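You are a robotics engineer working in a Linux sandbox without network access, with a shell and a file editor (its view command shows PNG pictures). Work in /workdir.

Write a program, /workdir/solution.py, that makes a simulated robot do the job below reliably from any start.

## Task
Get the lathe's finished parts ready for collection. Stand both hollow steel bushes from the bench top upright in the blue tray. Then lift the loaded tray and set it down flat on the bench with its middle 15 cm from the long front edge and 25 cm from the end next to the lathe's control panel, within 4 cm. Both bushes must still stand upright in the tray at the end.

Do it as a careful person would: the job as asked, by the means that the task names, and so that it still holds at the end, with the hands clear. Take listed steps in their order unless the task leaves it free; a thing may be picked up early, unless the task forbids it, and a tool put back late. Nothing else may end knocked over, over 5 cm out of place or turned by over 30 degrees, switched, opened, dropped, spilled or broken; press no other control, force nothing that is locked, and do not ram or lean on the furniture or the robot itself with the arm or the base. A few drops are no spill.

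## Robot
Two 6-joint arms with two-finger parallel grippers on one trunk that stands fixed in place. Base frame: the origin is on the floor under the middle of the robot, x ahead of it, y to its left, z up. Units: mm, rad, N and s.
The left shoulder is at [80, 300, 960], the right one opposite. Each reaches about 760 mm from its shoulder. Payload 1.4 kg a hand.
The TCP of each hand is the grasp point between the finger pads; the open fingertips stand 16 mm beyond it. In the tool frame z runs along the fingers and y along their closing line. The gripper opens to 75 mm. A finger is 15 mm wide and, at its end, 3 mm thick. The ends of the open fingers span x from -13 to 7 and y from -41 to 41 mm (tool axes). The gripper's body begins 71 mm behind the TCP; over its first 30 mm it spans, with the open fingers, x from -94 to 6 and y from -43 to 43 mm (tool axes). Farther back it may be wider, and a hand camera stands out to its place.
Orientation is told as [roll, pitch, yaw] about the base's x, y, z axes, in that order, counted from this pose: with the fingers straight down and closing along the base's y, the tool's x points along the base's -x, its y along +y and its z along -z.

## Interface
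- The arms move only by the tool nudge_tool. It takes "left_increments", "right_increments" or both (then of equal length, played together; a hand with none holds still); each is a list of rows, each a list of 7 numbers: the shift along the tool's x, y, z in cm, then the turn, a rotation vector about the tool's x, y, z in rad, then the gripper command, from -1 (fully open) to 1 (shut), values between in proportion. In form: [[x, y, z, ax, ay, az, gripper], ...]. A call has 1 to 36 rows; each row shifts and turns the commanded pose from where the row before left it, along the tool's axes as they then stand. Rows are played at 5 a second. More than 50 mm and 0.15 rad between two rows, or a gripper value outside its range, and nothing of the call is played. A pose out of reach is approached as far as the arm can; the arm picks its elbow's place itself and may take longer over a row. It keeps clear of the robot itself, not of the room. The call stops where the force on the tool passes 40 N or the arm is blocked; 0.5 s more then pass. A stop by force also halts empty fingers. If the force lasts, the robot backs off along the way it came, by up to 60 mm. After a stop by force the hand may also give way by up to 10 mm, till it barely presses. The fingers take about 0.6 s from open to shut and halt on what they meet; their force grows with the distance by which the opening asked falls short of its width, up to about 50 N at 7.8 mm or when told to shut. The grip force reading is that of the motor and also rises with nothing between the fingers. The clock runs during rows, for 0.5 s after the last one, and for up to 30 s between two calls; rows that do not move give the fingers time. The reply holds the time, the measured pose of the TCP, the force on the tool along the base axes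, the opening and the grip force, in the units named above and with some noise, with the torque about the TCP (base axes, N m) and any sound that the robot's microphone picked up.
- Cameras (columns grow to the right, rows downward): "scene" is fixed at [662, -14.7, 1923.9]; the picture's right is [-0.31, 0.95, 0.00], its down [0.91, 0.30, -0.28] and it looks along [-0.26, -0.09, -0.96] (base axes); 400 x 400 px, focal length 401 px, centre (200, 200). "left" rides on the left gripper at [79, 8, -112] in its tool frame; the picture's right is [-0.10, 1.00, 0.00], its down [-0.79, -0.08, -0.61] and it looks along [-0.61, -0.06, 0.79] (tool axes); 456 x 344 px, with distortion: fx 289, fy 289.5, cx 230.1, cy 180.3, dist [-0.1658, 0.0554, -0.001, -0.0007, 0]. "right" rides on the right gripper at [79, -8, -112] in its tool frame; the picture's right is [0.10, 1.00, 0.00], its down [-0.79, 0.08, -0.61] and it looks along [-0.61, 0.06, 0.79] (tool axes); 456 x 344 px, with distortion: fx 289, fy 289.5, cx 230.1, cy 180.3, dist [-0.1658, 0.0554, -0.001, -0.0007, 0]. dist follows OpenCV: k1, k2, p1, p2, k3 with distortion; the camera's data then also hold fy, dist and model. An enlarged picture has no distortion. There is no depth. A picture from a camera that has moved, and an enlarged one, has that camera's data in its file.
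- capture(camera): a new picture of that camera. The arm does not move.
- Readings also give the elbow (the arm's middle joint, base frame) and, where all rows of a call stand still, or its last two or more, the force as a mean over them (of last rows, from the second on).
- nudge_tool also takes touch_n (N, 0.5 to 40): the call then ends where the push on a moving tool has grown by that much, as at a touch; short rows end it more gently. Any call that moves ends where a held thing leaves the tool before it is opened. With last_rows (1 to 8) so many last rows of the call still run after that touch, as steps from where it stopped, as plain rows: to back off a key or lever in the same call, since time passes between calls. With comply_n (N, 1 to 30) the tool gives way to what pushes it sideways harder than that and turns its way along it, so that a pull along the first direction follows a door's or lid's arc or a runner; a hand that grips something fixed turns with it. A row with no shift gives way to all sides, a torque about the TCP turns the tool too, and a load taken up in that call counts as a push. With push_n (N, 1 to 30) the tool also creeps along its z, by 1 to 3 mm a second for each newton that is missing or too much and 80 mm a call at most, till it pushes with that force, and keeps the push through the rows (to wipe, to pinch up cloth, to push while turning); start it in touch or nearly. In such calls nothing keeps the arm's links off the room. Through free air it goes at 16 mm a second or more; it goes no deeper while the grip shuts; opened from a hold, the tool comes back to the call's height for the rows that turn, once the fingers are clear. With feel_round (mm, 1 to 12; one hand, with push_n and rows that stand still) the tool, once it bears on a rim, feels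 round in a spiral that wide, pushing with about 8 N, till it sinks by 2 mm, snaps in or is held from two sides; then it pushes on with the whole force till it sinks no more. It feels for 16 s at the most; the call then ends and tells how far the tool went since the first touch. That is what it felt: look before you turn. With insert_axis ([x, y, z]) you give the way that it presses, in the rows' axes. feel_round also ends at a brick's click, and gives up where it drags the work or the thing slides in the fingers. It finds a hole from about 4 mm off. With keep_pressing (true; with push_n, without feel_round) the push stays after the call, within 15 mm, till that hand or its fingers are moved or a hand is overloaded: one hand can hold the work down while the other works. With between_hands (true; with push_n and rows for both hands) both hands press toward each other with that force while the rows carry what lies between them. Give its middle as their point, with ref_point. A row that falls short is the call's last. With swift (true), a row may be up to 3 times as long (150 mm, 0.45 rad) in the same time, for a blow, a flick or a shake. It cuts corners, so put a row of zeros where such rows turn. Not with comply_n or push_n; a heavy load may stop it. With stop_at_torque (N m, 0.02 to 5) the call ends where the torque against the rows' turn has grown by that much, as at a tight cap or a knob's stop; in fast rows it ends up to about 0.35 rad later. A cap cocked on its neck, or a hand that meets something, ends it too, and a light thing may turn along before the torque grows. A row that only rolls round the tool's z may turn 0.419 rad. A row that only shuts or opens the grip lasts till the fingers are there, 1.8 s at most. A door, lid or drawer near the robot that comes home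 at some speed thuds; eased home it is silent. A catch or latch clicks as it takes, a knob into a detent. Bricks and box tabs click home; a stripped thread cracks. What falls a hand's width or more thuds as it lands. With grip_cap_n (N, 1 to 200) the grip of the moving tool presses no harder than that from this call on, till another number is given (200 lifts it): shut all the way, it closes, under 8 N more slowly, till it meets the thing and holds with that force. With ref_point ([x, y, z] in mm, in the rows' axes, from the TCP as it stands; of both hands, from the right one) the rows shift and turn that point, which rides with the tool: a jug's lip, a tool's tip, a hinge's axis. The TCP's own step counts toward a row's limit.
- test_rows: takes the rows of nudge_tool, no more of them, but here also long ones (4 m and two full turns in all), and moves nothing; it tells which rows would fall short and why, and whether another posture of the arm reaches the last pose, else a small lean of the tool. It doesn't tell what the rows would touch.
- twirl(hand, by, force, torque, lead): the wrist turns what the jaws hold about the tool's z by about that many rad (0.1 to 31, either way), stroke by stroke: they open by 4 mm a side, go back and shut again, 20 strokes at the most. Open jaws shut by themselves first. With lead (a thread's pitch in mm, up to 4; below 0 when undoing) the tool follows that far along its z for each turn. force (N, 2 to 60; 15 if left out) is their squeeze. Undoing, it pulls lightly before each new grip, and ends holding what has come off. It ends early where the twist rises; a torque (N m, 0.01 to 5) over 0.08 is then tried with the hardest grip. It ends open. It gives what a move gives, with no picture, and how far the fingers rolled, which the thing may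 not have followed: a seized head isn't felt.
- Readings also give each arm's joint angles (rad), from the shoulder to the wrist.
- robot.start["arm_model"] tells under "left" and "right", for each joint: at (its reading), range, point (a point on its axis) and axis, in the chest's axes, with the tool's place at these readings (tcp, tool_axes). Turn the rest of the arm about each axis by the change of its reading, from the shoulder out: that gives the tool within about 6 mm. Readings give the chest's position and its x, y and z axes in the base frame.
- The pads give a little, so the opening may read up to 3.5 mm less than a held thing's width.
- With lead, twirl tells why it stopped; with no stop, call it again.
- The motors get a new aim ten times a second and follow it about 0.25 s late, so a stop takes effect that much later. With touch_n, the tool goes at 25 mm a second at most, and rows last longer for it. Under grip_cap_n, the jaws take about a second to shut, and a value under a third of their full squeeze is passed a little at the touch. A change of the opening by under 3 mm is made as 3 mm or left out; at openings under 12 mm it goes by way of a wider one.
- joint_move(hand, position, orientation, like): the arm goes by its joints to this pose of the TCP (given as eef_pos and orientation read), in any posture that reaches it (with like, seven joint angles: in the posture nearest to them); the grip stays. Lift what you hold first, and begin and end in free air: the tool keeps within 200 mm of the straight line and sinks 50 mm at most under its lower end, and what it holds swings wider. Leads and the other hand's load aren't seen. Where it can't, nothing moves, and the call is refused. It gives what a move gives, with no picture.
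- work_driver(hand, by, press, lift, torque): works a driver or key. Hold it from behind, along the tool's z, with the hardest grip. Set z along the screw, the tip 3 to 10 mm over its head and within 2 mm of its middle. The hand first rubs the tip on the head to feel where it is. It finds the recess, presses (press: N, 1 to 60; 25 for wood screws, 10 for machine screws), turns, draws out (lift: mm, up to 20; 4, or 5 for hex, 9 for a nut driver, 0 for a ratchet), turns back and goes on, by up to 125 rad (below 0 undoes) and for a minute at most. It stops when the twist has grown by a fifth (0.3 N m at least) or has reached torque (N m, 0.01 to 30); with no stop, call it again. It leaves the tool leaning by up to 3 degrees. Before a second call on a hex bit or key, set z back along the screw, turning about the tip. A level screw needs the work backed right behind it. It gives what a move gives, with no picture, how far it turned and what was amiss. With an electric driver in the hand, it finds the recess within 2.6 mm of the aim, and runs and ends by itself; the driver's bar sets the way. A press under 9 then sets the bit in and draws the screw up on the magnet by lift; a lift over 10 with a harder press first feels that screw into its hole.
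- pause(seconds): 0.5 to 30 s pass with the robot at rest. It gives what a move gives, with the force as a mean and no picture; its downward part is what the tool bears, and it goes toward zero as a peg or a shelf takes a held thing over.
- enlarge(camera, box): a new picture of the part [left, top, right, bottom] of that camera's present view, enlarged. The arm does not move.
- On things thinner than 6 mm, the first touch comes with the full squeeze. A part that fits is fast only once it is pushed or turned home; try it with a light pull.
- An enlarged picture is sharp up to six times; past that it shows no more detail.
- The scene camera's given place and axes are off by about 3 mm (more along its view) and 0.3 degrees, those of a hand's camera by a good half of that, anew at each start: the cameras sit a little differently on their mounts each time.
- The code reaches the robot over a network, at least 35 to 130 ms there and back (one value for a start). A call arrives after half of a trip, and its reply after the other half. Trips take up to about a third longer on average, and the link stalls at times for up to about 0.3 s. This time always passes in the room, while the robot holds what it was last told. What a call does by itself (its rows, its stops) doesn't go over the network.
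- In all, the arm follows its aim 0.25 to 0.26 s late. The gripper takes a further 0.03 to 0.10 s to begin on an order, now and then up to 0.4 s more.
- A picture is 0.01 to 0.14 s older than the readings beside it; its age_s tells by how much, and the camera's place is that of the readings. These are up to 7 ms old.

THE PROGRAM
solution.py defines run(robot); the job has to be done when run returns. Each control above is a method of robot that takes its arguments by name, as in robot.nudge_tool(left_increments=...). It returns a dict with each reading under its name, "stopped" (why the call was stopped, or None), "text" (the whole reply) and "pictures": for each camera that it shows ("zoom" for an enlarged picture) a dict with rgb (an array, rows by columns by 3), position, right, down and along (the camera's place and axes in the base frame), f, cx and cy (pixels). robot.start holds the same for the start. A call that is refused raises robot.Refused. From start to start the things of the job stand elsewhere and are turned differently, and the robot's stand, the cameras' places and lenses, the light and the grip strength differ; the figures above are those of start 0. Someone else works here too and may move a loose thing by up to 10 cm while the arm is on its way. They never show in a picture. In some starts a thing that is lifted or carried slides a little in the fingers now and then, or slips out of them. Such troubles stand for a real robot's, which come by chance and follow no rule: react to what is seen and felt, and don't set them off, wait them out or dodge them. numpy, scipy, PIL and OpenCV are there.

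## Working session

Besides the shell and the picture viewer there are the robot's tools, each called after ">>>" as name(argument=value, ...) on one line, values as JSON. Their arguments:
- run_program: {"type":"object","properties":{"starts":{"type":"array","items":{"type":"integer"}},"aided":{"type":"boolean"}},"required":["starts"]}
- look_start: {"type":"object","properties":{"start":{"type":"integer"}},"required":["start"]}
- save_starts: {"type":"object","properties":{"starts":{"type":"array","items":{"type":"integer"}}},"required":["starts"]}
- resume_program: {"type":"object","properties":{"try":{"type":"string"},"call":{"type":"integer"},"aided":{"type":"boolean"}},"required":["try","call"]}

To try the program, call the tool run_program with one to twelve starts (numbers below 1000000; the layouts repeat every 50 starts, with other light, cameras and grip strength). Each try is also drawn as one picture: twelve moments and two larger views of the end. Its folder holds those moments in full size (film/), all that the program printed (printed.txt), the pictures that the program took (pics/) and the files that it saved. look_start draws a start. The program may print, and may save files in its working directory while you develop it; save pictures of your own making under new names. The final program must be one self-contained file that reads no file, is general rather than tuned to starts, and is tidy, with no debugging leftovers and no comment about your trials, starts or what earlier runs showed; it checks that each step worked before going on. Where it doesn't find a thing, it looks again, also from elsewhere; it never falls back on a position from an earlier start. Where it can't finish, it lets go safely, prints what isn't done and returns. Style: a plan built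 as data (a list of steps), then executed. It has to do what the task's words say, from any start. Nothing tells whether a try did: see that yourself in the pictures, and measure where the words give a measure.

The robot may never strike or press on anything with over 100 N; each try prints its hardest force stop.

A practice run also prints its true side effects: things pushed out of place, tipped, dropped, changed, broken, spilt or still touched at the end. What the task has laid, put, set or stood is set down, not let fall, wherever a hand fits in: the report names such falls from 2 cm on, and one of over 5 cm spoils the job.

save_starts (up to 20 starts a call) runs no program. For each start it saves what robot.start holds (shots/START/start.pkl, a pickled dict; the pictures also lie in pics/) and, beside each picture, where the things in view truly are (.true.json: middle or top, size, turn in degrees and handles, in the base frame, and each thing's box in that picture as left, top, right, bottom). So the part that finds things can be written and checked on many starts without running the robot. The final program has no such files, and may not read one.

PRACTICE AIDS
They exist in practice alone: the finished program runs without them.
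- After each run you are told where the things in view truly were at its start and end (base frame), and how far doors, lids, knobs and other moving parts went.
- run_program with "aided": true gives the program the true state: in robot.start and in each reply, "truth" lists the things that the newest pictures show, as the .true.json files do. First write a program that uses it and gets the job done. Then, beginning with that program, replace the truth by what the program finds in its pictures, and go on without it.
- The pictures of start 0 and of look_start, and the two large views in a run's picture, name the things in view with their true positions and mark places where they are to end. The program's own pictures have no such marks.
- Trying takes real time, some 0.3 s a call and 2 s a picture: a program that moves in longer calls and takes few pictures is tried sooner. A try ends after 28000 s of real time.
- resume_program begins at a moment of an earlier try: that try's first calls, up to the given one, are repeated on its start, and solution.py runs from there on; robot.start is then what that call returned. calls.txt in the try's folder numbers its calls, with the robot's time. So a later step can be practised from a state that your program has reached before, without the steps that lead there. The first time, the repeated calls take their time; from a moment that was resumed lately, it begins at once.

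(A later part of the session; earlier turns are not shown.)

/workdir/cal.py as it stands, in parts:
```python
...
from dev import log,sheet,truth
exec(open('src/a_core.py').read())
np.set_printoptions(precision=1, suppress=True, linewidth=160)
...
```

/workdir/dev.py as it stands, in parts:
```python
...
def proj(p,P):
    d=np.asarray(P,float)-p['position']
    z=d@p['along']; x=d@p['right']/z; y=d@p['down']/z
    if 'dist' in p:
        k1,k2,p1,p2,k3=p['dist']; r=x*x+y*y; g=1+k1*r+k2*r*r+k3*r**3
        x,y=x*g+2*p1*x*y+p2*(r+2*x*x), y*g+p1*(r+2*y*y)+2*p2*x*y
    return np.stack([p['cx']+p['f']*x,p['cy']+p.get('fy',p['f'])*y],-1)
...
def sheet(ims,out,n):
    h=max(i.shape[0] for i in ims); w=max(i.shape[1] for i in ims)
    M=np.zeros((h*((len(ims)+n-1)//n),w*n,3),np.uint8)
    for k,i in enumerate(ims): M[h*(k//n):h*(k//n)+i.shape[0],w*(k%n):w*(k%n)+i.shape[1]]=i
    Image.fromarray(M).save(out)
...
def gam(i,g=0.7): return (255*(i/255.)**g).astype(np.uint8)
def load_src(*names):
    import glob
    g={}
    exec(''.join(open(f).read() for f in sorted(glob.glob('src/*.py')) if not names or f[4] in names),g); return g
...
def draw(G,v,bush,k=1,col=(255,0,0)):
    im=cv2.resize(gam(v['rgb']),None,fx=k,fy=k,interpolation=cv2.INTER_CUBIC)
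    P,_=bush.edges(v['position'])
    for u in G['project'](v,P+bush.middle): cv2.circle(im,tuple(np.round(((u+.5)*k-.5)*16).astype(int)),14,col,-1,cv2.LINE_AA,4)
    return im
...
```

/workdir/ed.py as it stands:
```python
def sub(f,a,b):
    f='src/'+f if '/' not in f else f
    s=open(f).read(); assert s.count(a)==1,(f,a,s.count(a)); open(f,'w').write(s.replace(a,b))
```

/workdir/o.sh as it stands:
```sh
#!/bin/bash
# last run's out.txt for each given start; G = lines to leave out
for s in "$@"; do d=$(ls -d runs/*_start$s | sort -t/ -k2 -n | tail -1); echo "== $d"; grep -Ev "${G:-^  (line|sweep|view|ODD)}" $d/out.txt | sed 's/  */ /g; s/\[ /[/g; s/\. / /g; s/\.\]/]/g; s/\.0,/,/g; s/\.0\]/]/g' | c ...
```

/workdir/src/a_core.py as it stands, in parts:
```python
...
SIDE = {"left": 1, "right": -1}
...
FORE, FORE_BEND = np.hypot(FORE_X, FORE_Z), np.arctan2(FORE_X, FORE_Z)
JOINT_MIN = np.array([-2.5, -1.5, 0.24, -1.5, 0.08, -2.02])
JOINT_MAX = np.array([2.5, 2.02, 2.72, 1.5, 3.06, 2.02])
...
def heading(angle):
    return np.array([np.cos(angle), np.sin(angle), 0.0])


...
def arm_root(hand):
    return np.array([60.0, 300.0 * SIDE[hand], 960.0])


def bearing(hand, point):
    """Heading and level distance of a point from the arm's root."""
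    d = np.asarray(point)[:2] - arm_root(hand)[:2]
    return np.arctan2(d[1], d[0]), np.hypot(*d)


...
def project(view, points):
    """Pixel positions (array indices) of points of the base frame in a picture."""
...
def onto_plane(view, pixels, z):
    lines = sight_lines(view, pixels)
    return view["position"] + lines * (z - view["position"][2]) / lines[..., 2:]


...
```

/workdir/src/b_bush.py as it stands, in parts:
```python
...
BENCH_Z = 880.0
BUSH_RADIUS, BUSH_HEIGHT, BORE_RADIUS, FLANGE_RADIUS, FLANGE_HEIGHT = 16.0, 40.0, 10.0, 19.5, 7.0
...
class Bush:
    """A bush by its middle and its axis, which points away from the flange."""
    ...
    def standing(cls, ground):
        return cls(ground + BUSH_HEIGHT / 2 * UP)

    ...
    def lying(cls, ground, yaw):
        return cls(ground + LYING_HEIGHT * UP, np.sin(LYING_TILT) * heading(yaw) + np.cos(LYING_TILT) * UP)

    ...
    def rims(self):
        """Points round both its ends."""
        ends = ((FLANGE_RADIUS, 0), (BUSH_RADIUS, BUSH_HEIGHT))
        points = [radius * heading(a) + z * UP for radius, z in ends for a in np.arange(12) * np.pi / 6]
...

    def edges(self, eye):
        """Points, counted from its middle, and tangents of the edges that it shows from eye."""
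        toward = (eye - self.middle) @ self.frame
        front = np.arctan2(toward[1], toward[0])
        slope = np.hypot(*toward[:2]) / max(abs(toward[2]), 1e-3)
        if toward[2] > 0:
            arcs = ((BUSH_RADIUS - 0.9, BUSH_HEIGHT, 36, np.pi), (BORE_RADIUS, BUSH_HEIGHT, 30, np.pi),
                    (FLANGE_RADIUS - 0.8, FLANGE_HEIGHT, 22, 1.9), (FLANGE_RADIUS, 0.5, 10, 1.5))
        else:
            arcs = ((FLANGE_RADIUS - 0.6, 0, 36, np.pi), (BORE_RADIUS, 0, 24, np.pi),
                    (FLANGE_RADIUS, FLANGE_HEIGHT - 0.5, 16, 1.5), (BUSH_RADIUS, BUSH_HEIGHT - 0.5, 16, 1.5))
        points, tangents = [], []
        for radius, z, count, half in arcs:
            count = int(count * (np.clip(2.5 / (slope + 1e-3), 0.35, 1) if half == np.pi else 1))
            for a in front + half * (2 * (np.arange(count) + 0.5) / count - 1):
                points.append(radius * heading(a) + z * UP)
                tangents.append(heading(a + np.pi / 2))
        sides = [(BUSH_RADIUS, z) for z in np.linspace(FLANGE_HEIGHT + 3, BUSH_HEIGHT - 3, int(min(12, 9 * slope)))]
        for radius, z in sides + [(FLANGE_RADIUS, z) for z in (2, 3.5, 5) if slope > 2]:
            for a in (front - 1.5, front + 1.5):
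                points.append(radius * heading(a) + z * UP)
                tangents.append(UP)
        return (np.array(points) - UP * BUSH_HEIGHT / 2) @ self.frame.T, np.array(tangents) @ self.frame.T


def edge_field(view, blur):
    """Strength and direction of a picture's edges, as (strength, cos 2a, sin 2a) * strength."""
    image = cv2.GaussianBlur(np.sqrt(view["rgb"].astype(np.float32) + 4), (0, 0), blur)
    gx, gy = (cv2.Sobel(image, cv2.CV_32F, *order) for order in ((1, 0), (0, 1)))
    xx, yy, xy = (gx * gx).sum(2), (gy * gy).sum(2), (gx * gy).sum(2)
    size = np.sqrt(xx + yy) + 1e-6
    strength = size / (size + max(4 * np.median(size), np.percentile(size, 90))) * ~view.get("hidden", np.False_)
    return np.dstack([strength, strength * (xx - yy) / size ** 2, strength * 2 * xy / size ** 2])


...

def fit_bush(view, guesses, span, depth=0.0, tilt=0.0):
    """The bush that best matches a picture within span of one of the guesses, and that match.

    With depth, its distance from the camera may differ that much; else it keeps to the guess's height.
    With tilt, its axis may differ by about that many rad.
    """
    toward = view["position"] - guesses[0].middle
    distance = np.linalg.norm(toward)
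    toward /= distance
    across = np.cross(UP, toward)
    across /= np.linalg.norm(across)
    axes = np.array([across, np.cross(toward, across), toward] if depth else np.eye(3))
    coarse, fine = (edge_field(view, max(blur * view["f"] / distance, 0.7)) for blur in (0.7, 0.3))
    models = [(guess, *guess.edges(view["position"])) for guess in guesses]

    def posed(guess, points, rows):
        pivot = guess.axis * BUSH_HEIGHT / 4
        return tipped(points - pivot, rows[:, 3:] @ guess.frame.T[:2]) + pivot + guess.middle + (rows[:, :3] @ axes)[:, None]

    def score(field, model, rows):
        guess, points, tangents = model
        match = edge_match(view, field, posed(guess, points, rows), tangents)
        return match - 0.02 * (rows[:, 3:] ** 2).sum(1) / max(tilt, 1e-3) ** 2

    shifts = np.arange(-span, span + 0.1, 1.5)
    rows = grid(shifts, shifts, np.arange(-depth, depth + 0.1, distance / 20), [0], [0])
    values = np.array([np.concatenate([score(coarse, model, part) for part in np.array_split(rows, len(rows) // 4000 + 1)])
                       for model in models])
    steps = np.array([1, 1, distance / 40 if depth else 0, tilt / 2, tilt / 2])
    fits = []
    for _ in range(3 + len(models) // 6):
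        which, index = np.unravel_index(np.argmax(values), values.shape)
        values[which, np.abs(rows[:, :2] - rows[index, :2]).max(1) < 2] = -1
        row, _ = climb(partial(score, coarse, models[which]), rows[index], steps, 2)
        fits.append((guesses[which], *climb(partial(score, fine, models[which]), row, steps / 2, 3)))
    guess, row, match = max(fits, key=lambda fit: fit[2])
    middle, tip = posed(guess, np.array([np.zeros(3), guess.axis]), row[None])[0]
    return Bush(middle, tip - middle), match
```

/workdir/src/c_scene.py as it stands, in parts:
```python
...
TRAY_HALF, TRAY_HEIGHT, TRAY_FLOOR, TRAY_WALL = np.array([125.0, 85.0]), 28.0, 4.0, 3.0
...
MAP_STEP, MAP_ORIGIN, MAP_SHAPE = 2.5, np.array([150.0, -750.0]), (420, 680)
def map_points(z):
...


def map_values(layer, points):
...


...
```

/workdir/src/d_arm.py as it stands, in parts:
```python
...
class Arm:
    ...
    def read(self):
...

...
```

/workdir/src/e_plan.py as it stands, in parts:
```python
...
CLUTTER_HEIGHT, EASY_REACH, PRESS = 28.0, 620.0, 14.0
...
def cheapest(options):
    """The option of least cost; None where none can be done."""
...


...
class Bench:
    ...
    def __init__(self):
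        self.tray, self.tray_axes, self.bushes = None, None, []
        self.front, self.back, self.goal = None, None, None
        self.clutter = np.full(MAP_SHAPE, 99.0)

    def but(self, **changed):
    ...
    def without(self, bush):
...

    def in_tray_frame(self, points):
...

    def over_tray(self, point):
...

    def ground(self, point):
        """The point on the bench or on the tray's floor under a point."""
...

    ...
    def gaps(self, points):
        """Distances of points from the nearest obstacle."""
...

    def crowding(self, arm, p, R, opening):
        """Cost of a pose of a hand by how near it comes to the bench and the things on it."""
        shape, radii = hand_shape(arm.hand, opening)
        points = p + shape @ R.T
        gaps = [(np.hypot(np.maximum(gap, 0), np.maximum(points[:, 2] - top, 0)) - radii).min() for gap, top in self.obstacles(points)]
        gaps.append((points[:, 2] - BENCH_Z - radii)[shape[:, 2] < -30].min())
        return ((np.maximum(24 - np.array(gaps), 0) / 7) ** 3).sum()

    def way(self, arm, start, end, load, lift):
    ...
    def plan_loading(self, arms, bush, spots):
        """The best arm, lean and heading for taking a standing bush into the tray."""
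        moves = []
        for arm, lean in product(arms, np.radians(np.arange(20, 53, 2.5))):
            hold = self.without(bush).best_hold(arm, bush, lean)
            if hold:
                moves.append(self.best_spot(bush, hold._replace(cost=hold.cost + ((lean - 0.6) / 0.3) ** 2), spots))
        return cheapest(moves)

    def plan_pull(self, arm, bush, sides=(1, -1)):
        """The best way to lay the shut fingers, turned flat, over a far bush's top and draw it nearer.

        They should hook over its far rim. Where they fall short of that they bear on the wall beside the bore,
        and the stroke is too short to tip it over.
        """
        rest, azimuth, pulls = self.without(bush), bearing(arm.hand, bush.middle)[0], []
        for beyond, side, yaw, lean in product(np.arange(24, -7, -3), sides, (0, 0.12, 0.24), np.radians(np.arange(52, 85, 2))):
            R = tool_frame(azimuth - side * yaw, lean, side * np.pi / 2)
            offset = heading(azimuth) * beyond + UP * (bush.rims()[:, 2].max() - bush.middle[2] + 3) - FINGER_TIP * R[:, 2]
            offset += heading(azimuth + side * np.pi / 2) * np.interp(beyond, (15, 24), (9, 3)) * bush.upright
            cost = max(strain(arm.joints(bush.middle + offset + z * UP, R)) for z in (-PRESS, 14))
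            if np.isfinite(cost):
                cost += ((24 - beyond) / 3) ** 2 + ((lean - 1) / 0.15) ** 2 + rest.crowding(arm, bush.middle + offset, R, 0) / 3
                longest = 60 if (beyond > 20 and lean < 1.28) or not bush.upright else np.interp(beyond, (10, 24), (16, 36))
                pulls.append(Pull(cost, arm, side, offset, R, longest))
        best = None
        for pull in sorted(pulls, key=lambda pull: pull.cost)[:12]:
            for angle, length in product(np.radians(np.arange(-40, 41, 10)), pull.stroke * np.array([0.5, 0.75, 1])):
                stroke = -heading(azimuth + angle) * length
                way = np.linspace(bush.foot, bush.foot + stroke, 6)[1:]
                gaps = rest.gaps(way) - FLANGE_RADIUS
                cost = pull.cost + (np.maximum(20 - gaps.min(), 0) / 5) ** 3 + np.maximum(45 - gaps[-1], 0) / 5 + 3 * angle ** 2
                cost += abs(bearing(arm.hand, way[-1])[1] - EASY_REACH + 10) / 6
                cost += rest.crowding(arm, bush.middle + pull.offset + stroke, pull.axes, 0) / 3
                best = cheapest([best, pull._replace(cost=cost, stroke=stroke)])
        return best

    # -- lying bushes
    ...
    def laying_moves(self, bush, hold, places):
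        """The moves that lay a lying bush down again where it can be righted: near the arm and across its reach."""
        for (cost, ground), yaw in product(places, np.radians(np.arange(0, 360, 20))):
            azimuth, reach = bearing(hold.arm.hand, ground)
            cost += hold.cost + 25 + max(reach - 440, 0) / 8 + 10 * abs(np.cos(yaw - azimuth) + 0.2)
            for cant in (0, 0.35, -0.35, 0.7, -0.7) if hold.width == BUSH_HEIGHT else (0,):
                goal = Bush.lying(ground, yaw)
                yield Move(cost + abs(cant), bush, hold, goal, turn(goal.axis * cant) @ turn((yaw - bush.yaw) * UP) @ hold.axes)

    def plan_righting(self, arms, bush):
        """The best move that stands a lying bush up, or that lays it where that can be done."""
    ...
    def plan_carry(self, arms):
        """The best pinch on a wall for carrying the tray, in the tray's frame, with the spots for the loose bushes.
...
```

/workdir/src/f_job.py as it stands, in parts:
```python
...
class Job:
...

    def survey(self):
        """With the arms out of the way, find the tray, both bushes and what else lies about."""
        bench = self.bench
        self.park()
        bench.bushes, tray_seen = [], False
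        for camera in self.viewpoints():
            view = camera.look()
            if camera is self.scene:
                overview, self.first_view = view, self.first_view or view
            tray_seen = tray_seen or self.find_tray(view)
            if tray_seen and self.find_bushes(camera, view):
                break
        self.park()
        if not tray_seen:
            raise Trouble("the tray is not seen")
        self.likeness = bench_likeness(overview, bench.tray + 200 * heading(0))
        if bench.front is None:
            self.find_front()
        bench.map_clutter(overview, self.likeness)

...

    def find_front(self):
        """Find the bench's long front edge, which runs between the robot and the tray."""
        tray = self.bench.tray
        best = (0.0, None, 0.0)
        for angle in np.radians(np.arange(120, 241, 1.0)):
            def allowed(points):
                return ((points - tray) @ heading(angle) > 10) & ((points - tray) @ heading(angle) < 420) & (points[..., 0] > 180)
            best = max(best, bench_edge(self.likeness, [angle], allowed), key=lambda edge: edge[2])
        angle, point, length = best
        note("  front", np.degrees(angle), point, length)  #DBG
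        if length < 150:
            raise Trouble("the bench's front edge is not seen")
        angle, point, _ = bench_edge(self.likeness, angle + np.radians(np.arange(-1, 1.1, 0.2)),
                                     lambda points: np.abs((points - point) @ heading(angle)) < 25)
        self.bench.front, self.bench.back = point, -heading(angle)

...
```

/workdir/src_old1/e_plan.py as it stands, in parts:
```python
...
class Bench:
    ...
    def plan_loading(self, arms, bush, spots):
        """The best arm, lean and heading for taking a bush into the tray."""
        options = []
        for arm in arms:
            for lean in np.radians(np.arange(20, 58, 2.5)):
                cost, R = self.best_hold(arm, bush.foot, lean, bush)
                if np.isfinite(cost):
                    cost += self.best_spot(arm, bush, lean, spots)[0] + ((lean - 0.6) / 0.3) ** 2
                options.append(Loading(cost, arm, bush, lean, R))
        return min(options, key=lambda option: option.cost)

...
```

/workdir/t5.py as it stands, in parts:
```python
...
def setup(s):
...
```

```bash
cd /workdir && G='^  (line|sweep|ODD|learn|view|sight|grip|way)|^STEP' ./o.sh 213 | sed -n '48,100p' | sed 's/match.*//; s/array//' | grep -v "bush \[556" | cut -c1-120
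```

```text
 tray [581.8 -85.6 880 ] 90.0 
 bush [692.8 -46.8 900 ] 0.68 
PLAN [('right', ([556.4, -323.5, 900 ]), 'cost 2.2 lean 38')] | carry 44.0 right [0 83.5 22.3]
PULL r 722 cost 188.2 beyond 24 lean 62 [-10.9 28 -0 ] [0.5 1.1 0.8 0.1 1.4 -1.7]
 tray [581.9 -85.5 880 ] 90.0 
 bush [687.9 -40.8 900 ] 0.62 
PLAN [('right', ([556.4, -323.4, 900 ]), 'cost 2.2 lean 38')] | carry 44.0 right [0 83.5 22.3]
PULL r 714 cost 300.3 beyond 24 lean 62 [-11 27.9 -0 ] [0.5 1.1 0.9 0.1 1.8 1.7]
 tray [575.9 -84.1 880 ] 90.0 
 bush [677.4 -27.4 900 ] 0.59 
PLAN [('right', ([556.4, -323.5, 900 ]), 'cost 2.3 lean 38')] | carry 44.0 right [0 83.5 22.3]
PULL r 675 cost 360.1 beyond 24 lean 58 [-58.3 -14.3 -0 ] [0.3 1 1.1 0.1 1.5 1.5]
 tray [551.9 -90.4 880 ] 95.0 
 bush [649.5 -38.4 900 ] 0.60 
PLAN [('right', ([556.4, -323.5, 900 ]), 'cost 2.1 lean 32'), ('right', array([649.5, -38.4, 900 ]), 'cost 33.7 lean 52'
PULL r 680 cost 281.1 beyond 24 lean 58 [-10.3 28.2 -0 ] [0.5 1 1 0.1 1.5 1.5]
 tray [545.5 -89.4 880 ] 95.0 
 bush [640.1 -22.6 900 ] 0.60 
PLAN [('right', ([556.4, -323.5, 900 ]), 'cost 2.1 lean 35'), ('right', array([640.1, -22.6, 900 ]), 'cost 32.9 lean 52'
PULL r 664 cost 263.8 beyond 24 lean 56 [-10.7 28 -0 ] [0.4 0.9 1.1 0.1 1.5 1.5]
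 tray [541 -89 880] 95.0 
 bush [632 -6.6 900 ] 0.59 
PLAN [('right', ([556.4, -323.5, 900 ]), 'cost 2.1 lean 38'), ('right', array([632 , -6.6, 900 ]), 'cost 32.8 lean 52')]
PULL r 649 cost 255.2 beyond 24 lean 56 [-11.1 27.9 -0 ] [0.4 0.8 1.3 0 1.5 1.5]
 tray [537.4 -88.6 880 ] 100.0 
 bush [625 6.5 900 ] 0.60 
PLAN [('right', ([556.4, -323.5, 900 ]), 'cost 2.2 lean 38'), ('right', array([625 , 6.5, 900 ]), 'cost 32.4 lean 52')] 
PULL r 637 cost 244.8 beyond 24 lean 56 [-11.5 27.7 -0 ] [0.4 0.8 1.3 0 1.5 1.5]
 tray [532.1 -88.3 880 ] 100.0 
 bush [613.4 24.5 900 ] 0.59 
PLAN [('right', ([556.4, -323.5, 900 ]), 'cost 2.2 lean 38'), ('right', array([613.4, 24.5, 900 ]), 'cost 32.4 lean 52')
 tray [531.8 -88.1 880 ] 105.0 
 wanted [508.7 -163.9 904 ] miss [-6.2 -2.4 -2.2]
 tray [532.1 -88.3 880 ] 100.0 
 bush [515.2 -157.6 904 ] 0.75 
 bush [613.5 24.5 900 ] 0.58 
PLAN [('right', ([613.5, 24.5, 900 ]), 'cost 32.2 lean 52')] | carry 27.1 left [1.6 83.5 22.8]
TROUBLE the bush is no longer where it was
 tray [532.1 -88.3 880 ] 100.0 
 bush [515.2 -157.6 904 ] 0.75 
 bush [613.4 24.5 900 ] 0.60 
PLAN [('right', ([613.4, 24.5, 900 ]), 'cost 32.4 lean 52')] | carry 27.1 left [1.6 83.5 22.8]
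TROUBLE the bush is no longer where it was
 tray [532 -88.3 880 ] 100.0 
 bush [515.2 -157.6 904 ] 0.75 
```

View /workdir/runs/020_start213/film.png

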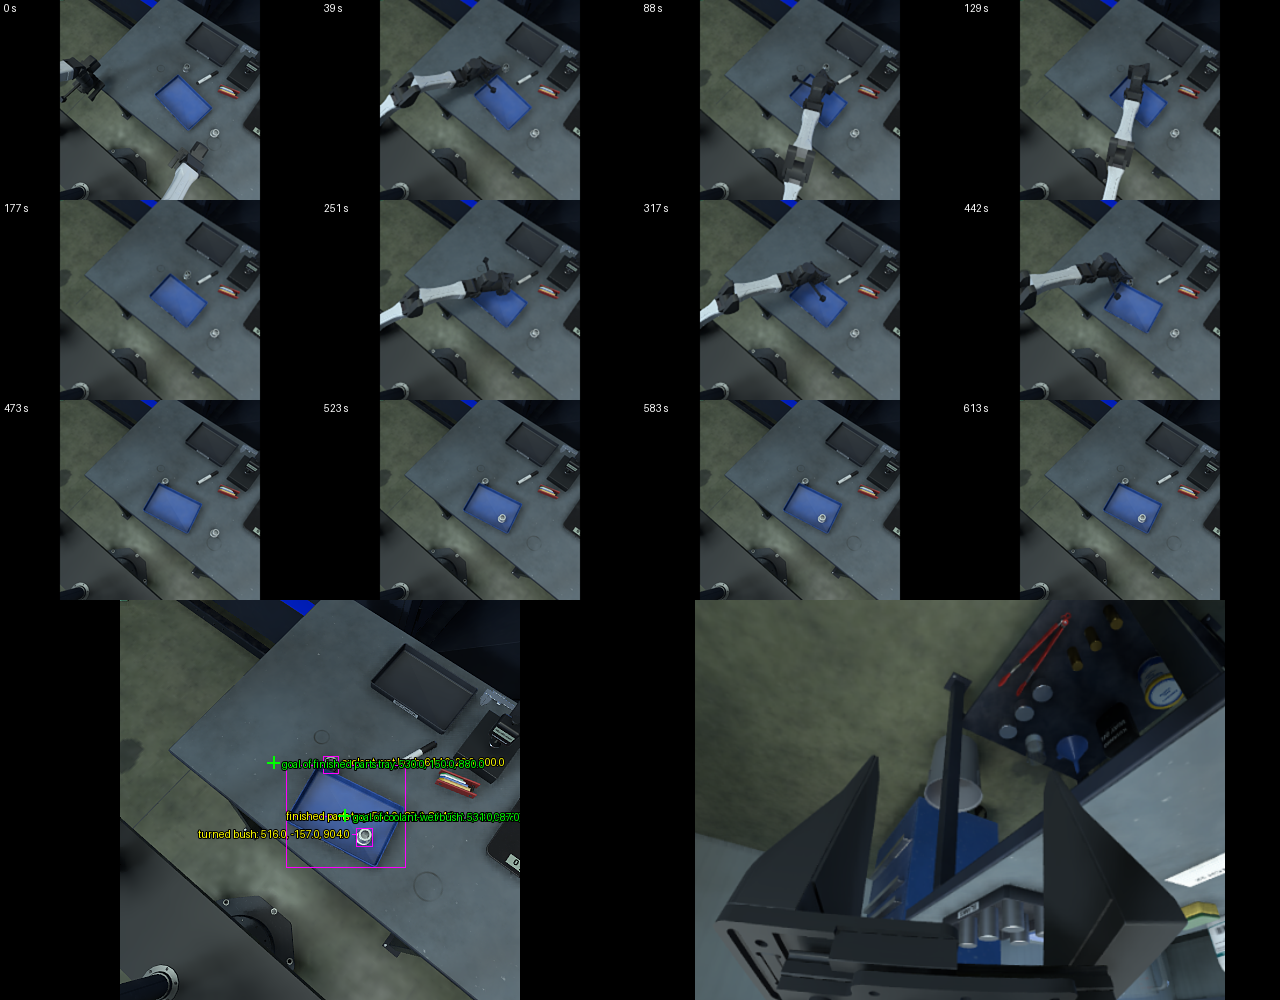

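```bash
cd /workdir && ls runs/020_start223/pics | grep -v json | sed -n '30,60p' | tr '\n' ' '; grep -n -A14 "held thing" runs/020_start223/out.txt | tail -12 | cut -c1-100; cat > ly.py <<'E'
from dev import *
def pic(run,n):
    f=glob.glob(f'runs/{run}/pics/{n:03d}_*.png')[0]; j=json.load(open(f[:-4]+'.json'))
    v={k:np.array(x) if isinstance(x,list) else x for k,x in j.items()}; v['rgb']=np.array(Image.open(f).convert('RGB')); return v
def zooms_near(run,p,lo=0):
    out=[]
    for f in sorted(glob.glob(f'runs/{run}/pics/*_zoom.json')):
        n=int(f.split('/')[-1].split('_')[0])
        if n<lo or n>999: continue
        v=pic(run,n)
        if v['position'][2]>1500:
            u=proj(v,p)
            if 60<u[0]<v['rgb'].shape[1]-60 and 60<u[1]<v['rgb'].shape[0]-60: out.append(n)
    return out
CASES=[('019_start0',(623,-8,898),52),('019_start36',(390,47,902),50),('019_start36',(639,131,898),50),('019_start49',(432,30,902),48),('018_start43',(757,171,898),112),('020_start223',(577,99,902),150),('019_start2',(366,-61,902),24),('019_start28',(448,-272,898),42)]
if __name__=='__main__':
    ims=[]
    for run,p,lo in CASES:
        z=zooms_near(run,np.array(p,float),lo); print(run,p,z[:5])
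        if z: ims.append(gam(pic(run,z[0])['rgb']))
    sheet(ims,'v.png',3)
E
python3 ly.py
```

```text
080_zoom.png 092_scene.png 093_zoom.png 094_zoom.png 097_zoom.png 1002_right.png 1003_zoom.png 1004_zoom.png 1005_zoom.png 1006_zoom.png 1007_zoom.png 1009_right.png 100_zoom.png 1010_zoom.png 1011_zoom.png 1012_zoom.png 1013_zoom.png 1014_zoom.png 1016_right.png 1017_zoom.png 1018_zoom.png 1019_zoom.png 1020_zoom.png 1021_zoom.png 1023_scene.png 1024_zoom.png 1025_zoom.png 1026_zoom.png 1027_zoom.png 1028_zoom.png 1029_zoom.png 220-  tray [521.8  46.3 880. ] 20.0 match 0.88 share 1.00 
221-  bush [445.1  60.8 904. ] 0.76 
222-  bush [ 646.1 -320.8  900. ] 0.27 
223-  bush [ 646.  -355.6  900. ] 0.22 
224-  bush [ 645.8 -390.9  900. ] 0.23 
225-  bush [256.5  37.5 900. ] 0.15 
226-  lying -72 [581.  128.1 901.5] 0.30 
227-  lying -166 [590.   92.9 901.5] 0.25 
228-  lying 166 [808.4 132.5 897.5] 0.13 
229-  lying 75 [819.5 184.5 897.5] 0.11 
230-  bush [ 646.4 -320.4  900. ] 0.26 
231-  bush [ 646. -346.  900.] 0.22 
019_start0 (623, -8, 898) [56]
019_start36 (390, 47, 902) [59]
019_start36 (639, 131, 898) []
019_start49 (432, 30, 902) [52]
018_start43 (757, 171, 898) [114, 118]
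020_start223 (577, 99, 902) [182, 183, 192, 193, 249]
019_start2 (366, -61, 902) []
019_start28 (448, -272, 898) []
```

View /workdir/v.png

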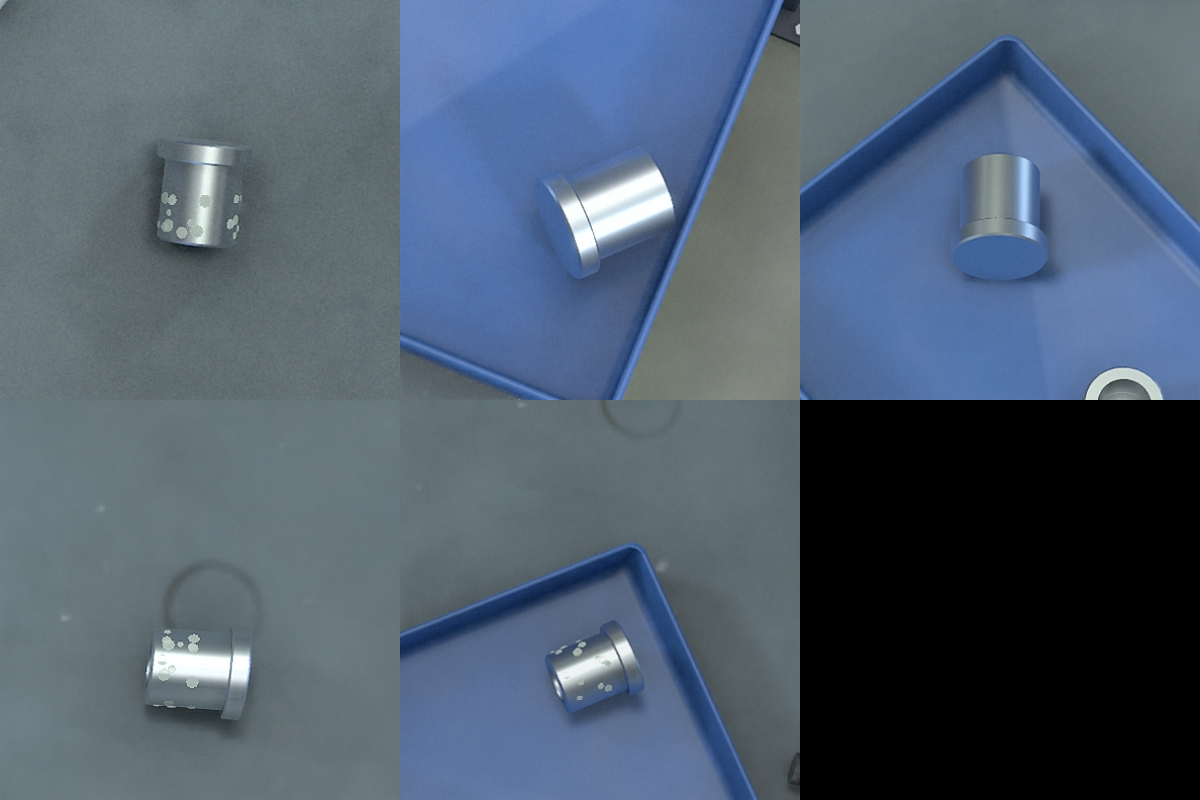

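```bash
cd /workdir && python3 - <<'E'
from ed import sub
sub('b_bush.py','''            arcs = ((FLANGE_RADIUS - 0.6, 0, 36, np.pi), (BORE_RADIUS, 0, 24, np.pi),
                    (FLANGE_RADIUS, FLANGE_HEIGHT - 0.5, 16, 1.5), (BUSH_RADIUS, BUSH_HEIGHT - 0.5, 16, 1.5))''','''            arcs = ((FLANGE_RADIUS - 0.4, 0, 40, np.pi), (FLANGE_RADIUS, FLANGE_HEIGHT - 0.5, 18, 1.5),
                    (BUSH_RADIUS, BUSH_HEIGHT - 0.5, 16, 1.5))''')
E
cat > t9.py <<'E'
from ly import *
import time
G=load_src(); globals().update(G); np.set_printoptions(precision=1,suppress=True)
C=[('019_start0',(623,-8,898),56),('019_start36',(390,47,902),59),('019_start49',(432,30,902),52),('018_start43',(757,171,898),114),('020_start223',(577,99,902),182),('020_start223',(577,99,902),183)]
ims=[]
for run,p,n in C:
    v=pic(run,n); c=onto_plane(v,np.array([200,200.]),p[2]); g=np.append(c[:2],880 if p[2]<900 else 884)
    t0=time.time(); b,m=fit_bush(v,[Bush.lying(g,y) for y in np.radians(np.arange(0,360,15))],30,0,0.15)
    b2,m2=fit_bush(v,[Bush.lying(g,b.yaw+y) for y in np.radians(np.arange(45,320,15))],30,0,0.15)
    print(run,b.middle-p,'%.0f tilt %.0f %.2f'%(np.degrees(b.yaw),np.degrees(np.arccos(b.axis[2])),m),'other %.0f %.2f'%(np.degrees(b2.yaw),m2),'%.1fs'%((time.time()-t0)/2))
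    u=project(v,b.middle).astype(int); im=draw(G,v,b,3); ims.append(im[max(u[1]*3-220,0):u[1]*3+220,max(u[0]*3-220,0):u[0]*3+220])
sheet(ims,'v.png',3)
E
python3 t9.py
```

```text
019_start0 [ 1.  -5.7 -0.2] 12 tilt 98 0.43 other -78 0.32 0.5s
019_start36 [-6.2  3.5 -0.4] -136 tilt 97 0.34 other 137 0.29 0.6s
019_start49 [-0.1  4.5 -0.5] 47 tilt 96 0.51 other 144 0.30 0.5s
018_start43 [ 1.8  6.3 -0.6] 170 tilt 95 0.49 other 82 0.33 0.6s
020_start223 [-3.9 26.3 -0.1] -69 tilt 99 0.33 other 107 0.32 0.6s
020_start223 [ 6.8  0.7 -0.4] -162 tilt 97 0.48 other -74 0.37 0.6s
```

View /workdir/v.png

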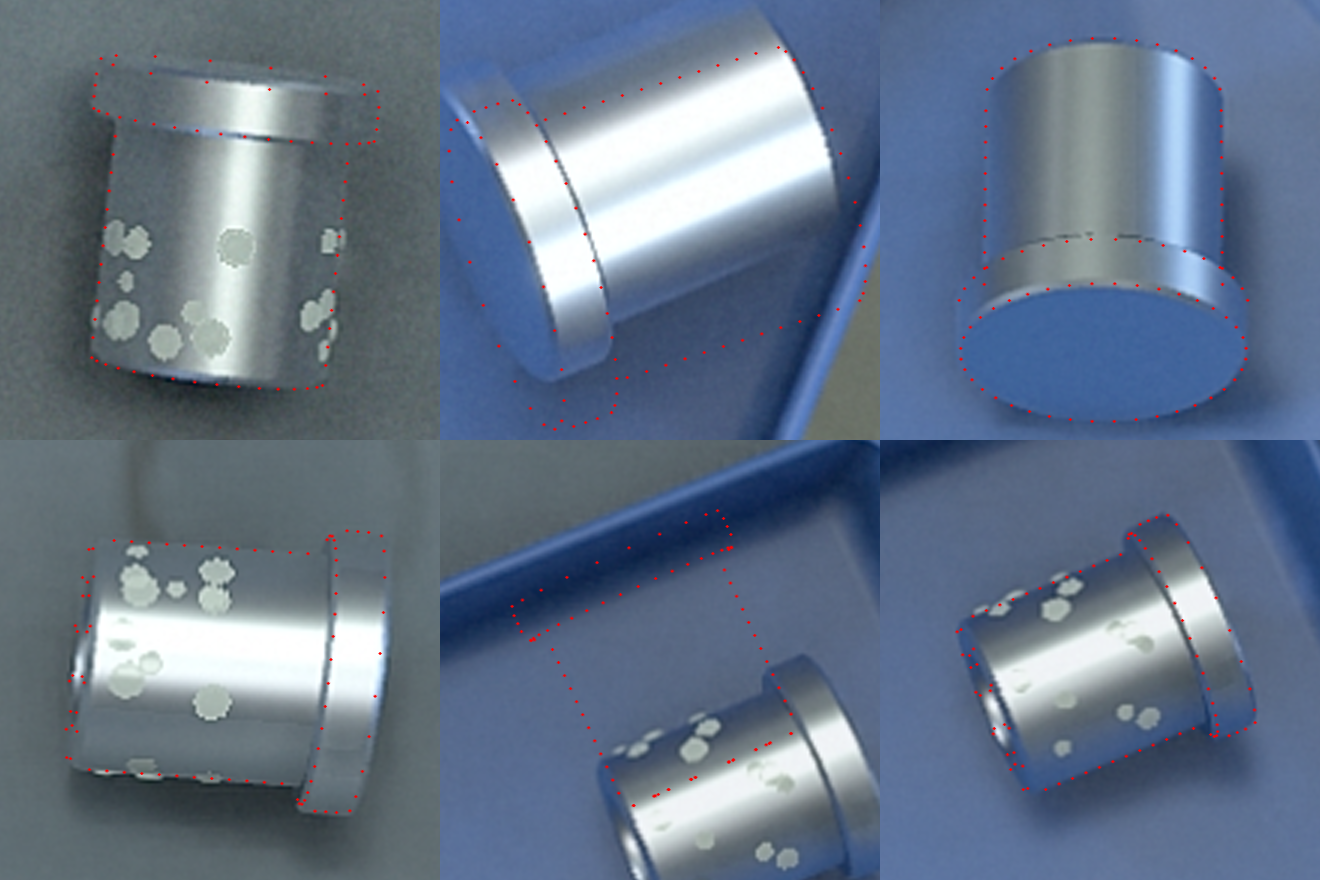

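```bash
cd /workdir && cat > t9.py <<'E'
from ly import *
import time,sys
G=load_src(); globals().update(G); np.set_printoptions(precision=1,suppress=True)
C=[('019_start0',(624,-13.7,898),56,12),('019_start36',(391,52,902),59,-136),('019_start49',(432,34.5,902),52,47),('018_start43',(758.8,177.3,898),114,170),('020_start223',(583.8,99.7,902),183,-162)]
def mk(k,w,sat,pc,nms=0):
    def edge_field(view, blur):
        root=np.sqrt(view["rgb"].astype(np.float32) + 4)
        image = cv2.GaussianBlur(root, (0, 0), blur)
        if w: image=image-w*cv2.GaussianBlur(root,(0,0),blur*k)
        gx, gy = (cv2.Sobel(image, cv2.CV_32F, *order) for order in ((1, 0), (0, 1)))
        xx, yy, xy = (gx * gx).sum(2), (gy * gy).sum(2), (gx * gy).sum(2)
        size = np.sqrt(xx + yy) + 1e-6
        strength = size / (size + max(sat * np.median(size), np.percentile(size, pc))) * ~view.get("hidden", np.False_)
        F=np.dstack([strength, strength * (xx - yy) / size ** 2, strength * 2 * xy / size ** 2])
        if nms: F=F-nms*cv2.GaussianBlur(F,(0,0),blur*5)
        return F
    return edge_field
yaws=np.radians(np.arange(0,360,15))
for par in [(0,0,4,90),(3,1,4,90),(3,1,2,50),(0,0,2,50),(0,0,4,90,1),(0,0,2,50,1),(0,0,1,50,1),(3,1,2,50,1),(3,0.7,3,70,0.7)]:
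    G['edge_field']=mk(*par); s=''
    for run,p,n,yaw in C:
        v=pic(run,n); g=np.append(p[:2],880 if p[2]<900 else 884)
        b,m=fit_bush(v,[Bush.lying(g,np.radians(yaw+d)) for d in (-6,0,6)],1.5,0,0.1)
        b1,m1=fit_bush(v,[Bush.lying(g,y) for y in yaws],36,0,0.15)
        b2,m2=fit_bush(v,[Bush.lying(g,b.yaw+y) for y in np.radians(np.arange(45,320,15))],36,0,0.15)
        s+='| %.2f(%.0f) %.2f(%.0f) %.2f '%(m,np.linalg.norm(b.middle-p),m1,np.linalg.norm(b1.middle-p),m2)
    print('%-20s'%str(par),s)
E
python3 t9.py
```

```text
(0, 0, 4, 90)        | 0.44(0) 0.43(0) 0.35 | 0.24(7) 0.45(7) 0.28 | 0.51(1) 0.51(1) 0.30 | 0.52(1) 0.51(1) 0.33 | 0.48(0) 0.48(0) 0.36 
(3, 1, 4, 90)        | 0.37(1) 0.36(1) 0.27 | 0.48(7) 0.47(7) 0.29 | 0.49(0) 0.45(1) 0.25 | 0.46(1) 0.46(1) 0.28 | 0.54(0) 0.50(1) 0.34 
(3, 1, 2, 50)        | 0.46(1) 0.45(1) 0.32 | 0.39(6) 0.56(7) 0.35 | 0.58(0) 0.55(1) 0.30 | 0.52(1) 0.49(1) 0.44 | 0.62(0) 0.62(0) 0.39 
(0, 0, 2, 50)        | 0.53(0) 0.52(0) 0.41 | 0.29(7) 0.58(7) 0.35 | 0.66(1) 0.66(1) 0.39 | 0.57(1) 0.53(7) 0.39 | 0.60(1) 0.61(1) 0.48 
(0, 0, 4, 90, 1)     | 0.29(0) 0.28(0) 0.23 | 0.16(3) 0.18(5) 0.16 | 0.28(1) 0.28(1) 0.12 | 0.29(1) 0.28(1) 0.14 | 0.30(0) 0.30(1) 0.18 
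(0, 0, 2, 50, 1)     | 0.35(0) 0.34(0) 0.28 | 0.19(3) 0.35(7) 0.18 | 0.34(1) 0.34(1) 0.16 | 0.31(1) 0.30(1) 0.15 | 0.35(1) 0.30(2) 0.23 
(0, 0, 1, 50, 1)     | 0.40(0) 0.39(0) 0.31 | 0.21(3) 0.38(7) 0.21 | 0.36(1) 0.36(1) 0.19 | 0.33(1) 0.32(1) 0.19 | 0.37(1) 0.37(1) 0.24 
(3, 1, 2, 50, 1)     | 0.24(1) 0.23(1) 0.17 | 0.15(3) 0.16(16) 0.15 | 0.25(0) 0.22(1) 0.12 | 0.21(1) 0.21(0) 0.18 | 0.29(0) 0.28(1) 0.18 
(3, 0.7, 3, 70, 0.7) | 0.31(1) 0.29(0) 0.23 | 0.24(6) 0.25(5) 0.18 | 0.37(1) 0.36(0) 0.17 | 0.33(1) 0.32(2) 0.25 | 0.41(0) 0.41(0) 0.26 
```

```bash
cd /workdir && cat > t10.py <<'E'
from t5 import *
from multiprocessing import Pool
def case(i):
    rng=np.random.default_rng(i); s=i%50; arms,b=setup(s); c=b.plan_carry(arms)
    other=Bush.standing(b.tray+b.tray_axes@c.spots[i%2]); b.bushes=[other]
    while 1:
        inside=i%3>0; yaw=rng.uniform(0,7)
        g=b.tray+b.tray_axes@np.append(rng.uniform(-1,1,2)*(TRAY_HALF+(0 if inside else 90)),0)
        x=Bush.lying(b.ground(g),yaw); P=x.rims(); P[:,2]=885
        if b.over_tray(g)==inside and b.gaps(P).min()>1 and b.gaps(g[None])[0]>15 and (g-b.front)@b.back>25: break
    b.bushes.append(x); gap=b.without(x).gaps(P).min(); out=''
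    for step in range(3):
        t0=time.time(); m=b.plan_righting(arms,x); t=time.time()-t0
        if not m: out+=' NONE %.0fs'%t; break
        lean=lambda R:np.degrees(np.arccos(-R[2,2]))
        out+=' | %s w%.0f hold %.0f all %.0f l%.0f>%.0f tilt%.0f %.0fs'%(m.hold.arm.hand[0],m.hold.width,m.hold.cost,m.cost,lean(m.hold.axes),lean(m.axes),np.degrees(np.arccos(m.goal.axis[2])),t)
        if m.goal.upright: break
        b.bushes[-1]=x=m.goal
    return '%d %s r%.0f gap%.0f'%(i,'in' if inside else 'out',min(bearing(h,g)[1] for h in SIDE),gap)+out
if __name__=='__main__':
    with Pool(4) as p:
        for r in p.imap(case,range(int(sys.argv[1]))): print(r)
E
nproc; time OMP_NUM_THREADS=1 python3 t10.py 40
```

```text
2
0 out r469 gap35 | r w32 hold 2 all 33 l23>23 tilt96 0s | r w32 hold 3 all 9 l32>47 tilt20 3s
1 in r440 gap25 | r w32 hold 2 all 31 l13>13 tilt96 1s | r w32 hold 3 all 9 l24>56 tilt20 3s
2 in r499 gap4 | l w32 hold 28 all 36 l51>27 tilt20 2s
3 out r370 gap24 | l w32 hold 6 all 13 l42>36 tilt20 4s
4 in r394 gap1 | r w32 hold 4 all 35 l16>16 tilt96 0s | l w32 hold 3 all 11 l51>29 tilt20 6s
5 in r477 gap12 | r w32 hold 17 all 48 l32>32 tilt96 0s | l w32 hold 0 all 11 l40>36 tilt20 5s
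6 out r647 gap60 NONE 0s
7 in r492 gap10 | r w32 hold 6 all 39 l32>32 tilt96 0s | r w32 hold 3 all 10 l42>38 tilt20 2s
8 in r573 gap22 | l w32 hold 29 all 39 l40>41 tilt20 1s
9 out r560 gap33 | r w40 hold 5 all 35 l40>40 tilt96 0s | r w32 hold 3 all 9 l32>51 tilt20 3s
10 in r554 gap14 | r w32 hold 4 all 13 l51>46 tilt0 1s
11 in r368 gap34 | l w32 hold 8 all 15 l24>56 tilt20 1s
12 out r496 gap43 | r w32 hold 3 all 9 l32>51 tilt20 4s
13 in r574 gap7 | r w32 hold 26 all 61 l51>51 tilt96 0s | r w32 hold 4 all 11 l24>56 tilt20 1s
14 in r479 gap2 | r w40 hold 30 all 59 l20>20 tilt96 0s | r w32 hold 3 all 9 l24>56 tilt20 3s
15 out r474 gap8 | r w32 hold 5 all 37 l32>32 tilt96 0s | r w32 hold 3 all 9 l32>51 tilt20 2s
16 in r492 gap41 | r w32 hold 3 all 9 l24>57 tilt20 3s
17 in r447 gap5 | r w32 hold 10 all 40 l13>13 tilt96 1s | r w32 hold 3 all 9 l24>56 tilt20 2s
18 out r331 gap53 | r w32 hold 0 all 29 l10>10 tilt96 1s | r w32 hold 3 all 15 l32>48 tilt20 3s
19 in r460 gap23 | l w40 hold 4 all 34 l30>30 tilt96 1s | l w32 hold 1 all 7 l30>53 tilt20 3s
20 in r409 gap9 | r w32 hold 7 all 15 l24>57 tilt20 3s
21 out r640 gap56 | r w32 hold 7 all 44 l51>51 tilt96 0s | r w40 hold 3 all 30 l10>10 tilt96 1s | r w32 hold 1 all 7 l40>36 tilt20 3s
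22 in r479 gap10 | r w32 hold 0 all 10 l40>36 tilt20 4s
23 in r446 gap20 | l w32 hold 6 all 18 l30>46 tilt20 2s
24 out r562 gap37 | l w32 hold 0 all 36 l40>40 tilt96 0s | l w32 hold 3 all 9 l32>46 tilt20 1s
25 in r510 gap5 | r w32 hold 4 all 15 l42>43 tilt20 3s
26 in r488 gap5 | r w32 hold 51 all 61 l32>46 tilt20 2s
27 out r531 gap30 | r w40 hold 3 all 31 l40>40 tilt96 0s | r w32 hold 3 all 10 l51>26 tilt20 3s
28 in r446 gap7 | r w40 hold 36 all 65 l30>30 tilt96 1s | r w32 hold 3 all 9 l24>56 tilt20 2s
29 in r545 gap40 | r w32 hold 0 all 35 l40>40 tilt96 0s | r w40 hold 3 all 30 l10>10 tilt96 1s | r w32 hold 3 all 9 l24>56 tilt20 2s
30 out r570 gap20 | r w32 hold 37 all 46 l51>46 tilt0 1s
31 in r527 gap39 | r w32 hold 0 all 10 l50>31 tilt20 4s
32 in r505 gap16 | l w32 hold 3 all 9 l24>56 tilt20 2s
33 out r567 gap36 | r w32 hold 0 all 11 l40>36 tilt20 3s
34 in r542 gap13 | r w40 hold 7 all 37 l40>40 tilt96 2s | r w32 hold 1 all 7 l30>48 tilt20 4s
35 in r481 gap4 | r w32 hold 41 all 50 l50>30 tilt20 4s
36 out r489 gap12 | l w32 hold 22 all 30 l32>46 tilt20 2s
37 in r468 gap50 | r w32 hold 3 all 13 l42>36 tilt20 2s
38 in r437 gap23 | l w32 hold 0 all 9 l50>30 tilt20 3s
39 out r619 gap44 | l w40 hold 3 all 33 l50>50 tilt96 0s | l w32 hold 3 all 8 l51>46 tilt0 2s
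real	0m32.503s
user	1m2.770s
sys	0m0.497s
```

```bash
cd /workdir && python3 - <<'E'
from ed import sub
sub('a_core.py',"JOINT_MIN = np.array([-2.5, -1.5, 0.24,","JOINT_MIN = np.array([-2.5, -1.5, 0.44,")
sub('b_bush.py','''def fit_bush(view, guesses, span, depth=0.0, tilt=0.0):
    """The bush that best matches a picture within span of one of the guesses, and that match.

''','''def fit_bush(view, guesses, in_sight, span, depth=0.0, tilt=0.0):
    """The bush that best matches a picture within span of one of the guesses, and that match.

    in_sight tells for an eye and an array of points which of them can be seen.
''')
sub('b_bush.py','''    models = [(guess, *guess.edges(view["position"])) for guess in guesses]
''','''    models = []
    for guess in guesses:
        points, tangents = guess.edges(view["position"])
        shown = in_sight(view["position"], guess.middle + points)
        models.append((guess, points[shown], tangents[shown]) if shown.sum() > 20 else (guess, points, tangents))
''')
sub('b_bush.py','''    for _ in range(3 + len(models) // 6):''','''    for _ in range(3 + len(models) // 2):''')
sub('e_plan.py','''    def crowding(self, arm, p, R, opening):
        """Cost of a pose of a hand by how near it comes to the bench and the things on it."""
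''','''    def in_sight(self, eye, points):
        """Which of the points no wall of the tray hides from eye."""
        rays = points[:, None] + (eye - points)[:, None] * np.linspace(0, 1, 60)[:, None] ** 2
        inside = (np.abs(self.in_tray_frame(rays)[..., :2]) < TRAY_HALF).all(-1)
        return ~(np.diff(inside) & (rays[:, 1:, 2] < BENCH_Z + TRAY_HEIGHT)).any(1)

    def crowding(self, arm, p, R, opening):
        """Cost of a pose of a hand by how near it comes to the bench, the things on it and poses that have failed."""
''')
sub('e_plan.py','''        return ((np.maximum(24 - np.array(gaps), 0) / 7) ** 3).sum()
''','''        cost = ((np.maximum(24 - np.array(gaps), 0) / 7) ** 3).sum()
        for hand, place, axes in self.failed:
            cost += 10 * (hand == arm.hand) * np.exp(-((p - place) ** 2).sum() / 900 - ((R - axes) ** 2).sum() / 0.2)
        return cost
''')
sub('e_plan.py','''        self.clutter = np.full(MAP_SHAPE, 99.0)
''','''        self.clutter, self.failed = np.full(MAP_SHAPE, 99.0), []
''')
sub('e_plan.py',"np.radians(np.arange(20, 53, 2.5))","np.radians(np.arange(20, 58, 2.5))")
sub('e_plan.py','''    def plan_pull(self, arm, bush, sides=(1, -1)):''','''    def way_to_go(self):
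        """Map of how far a bush has still to slide, round all that is in the way, to where it is easily gripped."""
        points = map_points(BENCH_Z)[::2, ::2]
        gaps = np.minimum(self.gaps(points.reshape(-1, 3)).reshape(points.shape[:2]), (points - self.front) @ self.back)
        reach = np.min([np.linalg.norm((points - arm_root(hand))[..., :2], axis=-1) for hand in SIDE], 0)
        to_go, toll = np.where((reach < EASY_REACH) & (gaps > 40), 0.0, 3000), (np.maximum(48 - gaps, 0) / 10) ** 3
        for _ in range(80):
            to_go = np.minimum(to_go, ndimage.grey_erosion(to_go, structure=-2 * MAP_STEP * np.hypot(*np.mgrid[-1:2, -1:2])) + toll)
        return cv2.resize(to_go, MAP_SHAPE[::-1])

    def plan_pull(self, arm, bush, sides=(1, -1)):''')
sub('e_plan.py','''        best = None
        for pull in sorted(pulls, key=lambda pull: pull.cost)[:12]:
            for angle, length in product(np.radians(np.arange(-40, 41, 10)), pull.stroke * np.array([0.5, 0.75, 1])):
                stroke = -heading(azimuth + angle) * length
                way = np.linspace(bush.foot, bush.foot + stroke, 6)[1:]
                gaps = rest.gaps(way) - FLANGE_RADIUS
                cost = pull.cost + (np.maximum(20 - gaps.min(), 0) / 5) ** 3 + np.maximum(45 - gaps[-1], 0) / 5 + 3 * angle ** 2
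                cost += abs(bearing(arm.hand, way[-1])[1] - EASY_REACH + 10) / 6
                cost += rest.crowding(arm, bush.middle + pull.offset + stroke, pull.axes, 0) / 3
                best = cheapest([best, pull._replace(cost=cost, stroke=stroke)])
        return best
''','''        best, to_go = None, rest.way_to_go()
        for pull in sorted(pulls, key=lambda pull: pull.cost)[:12]:
            for angle, length in product(np.radians(np.arange(-50, 51, 10)), pull.stroke * np.array([0.5, 0.75, 1])):
                stroke = -heading(azimuth + angle) * length
                way = np.linspace(rest.ground(bush.middle), rest.ground(bush.middle) + stroke, 7)
                gaps, left = rest.gaps(way), map_values(to_go, way)
                gain = left[0] - (left[2] + left[-1]) / 2
                if gain > length / 8 and gaps.min() >= min(gaps[0] - 1, FLANGE_RADIUS + 6):
                    cost = pull.cost + 3 * angle ** 2 - gain / 3
                    cost += rest.crowding(arm, bush.middle + pull.offset + stroke, pull.axes, 0) / 3
                    best = cheapest([best, pull._replace(cost=cost, stroke=stroke)])
        return best
''')
sub('e_plan.py',"for beyond, side, yaw, lean in product(np.arange(24, -7, -3),","for beyond, side, yaw, lean in product(np.arange(24, -10, -3),")
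sub('e_plan.py',"cost += hold.cost + 25 + max(reach","cost += hold.cost + 14 + max(reach")
E
python3 - <<'E'
import re
s=open('/workdir/src/f_job.py').read()
print(s[s.index('    def survey'):s.index('    def find_front')].count('\n'))
E
```

```text
55
```

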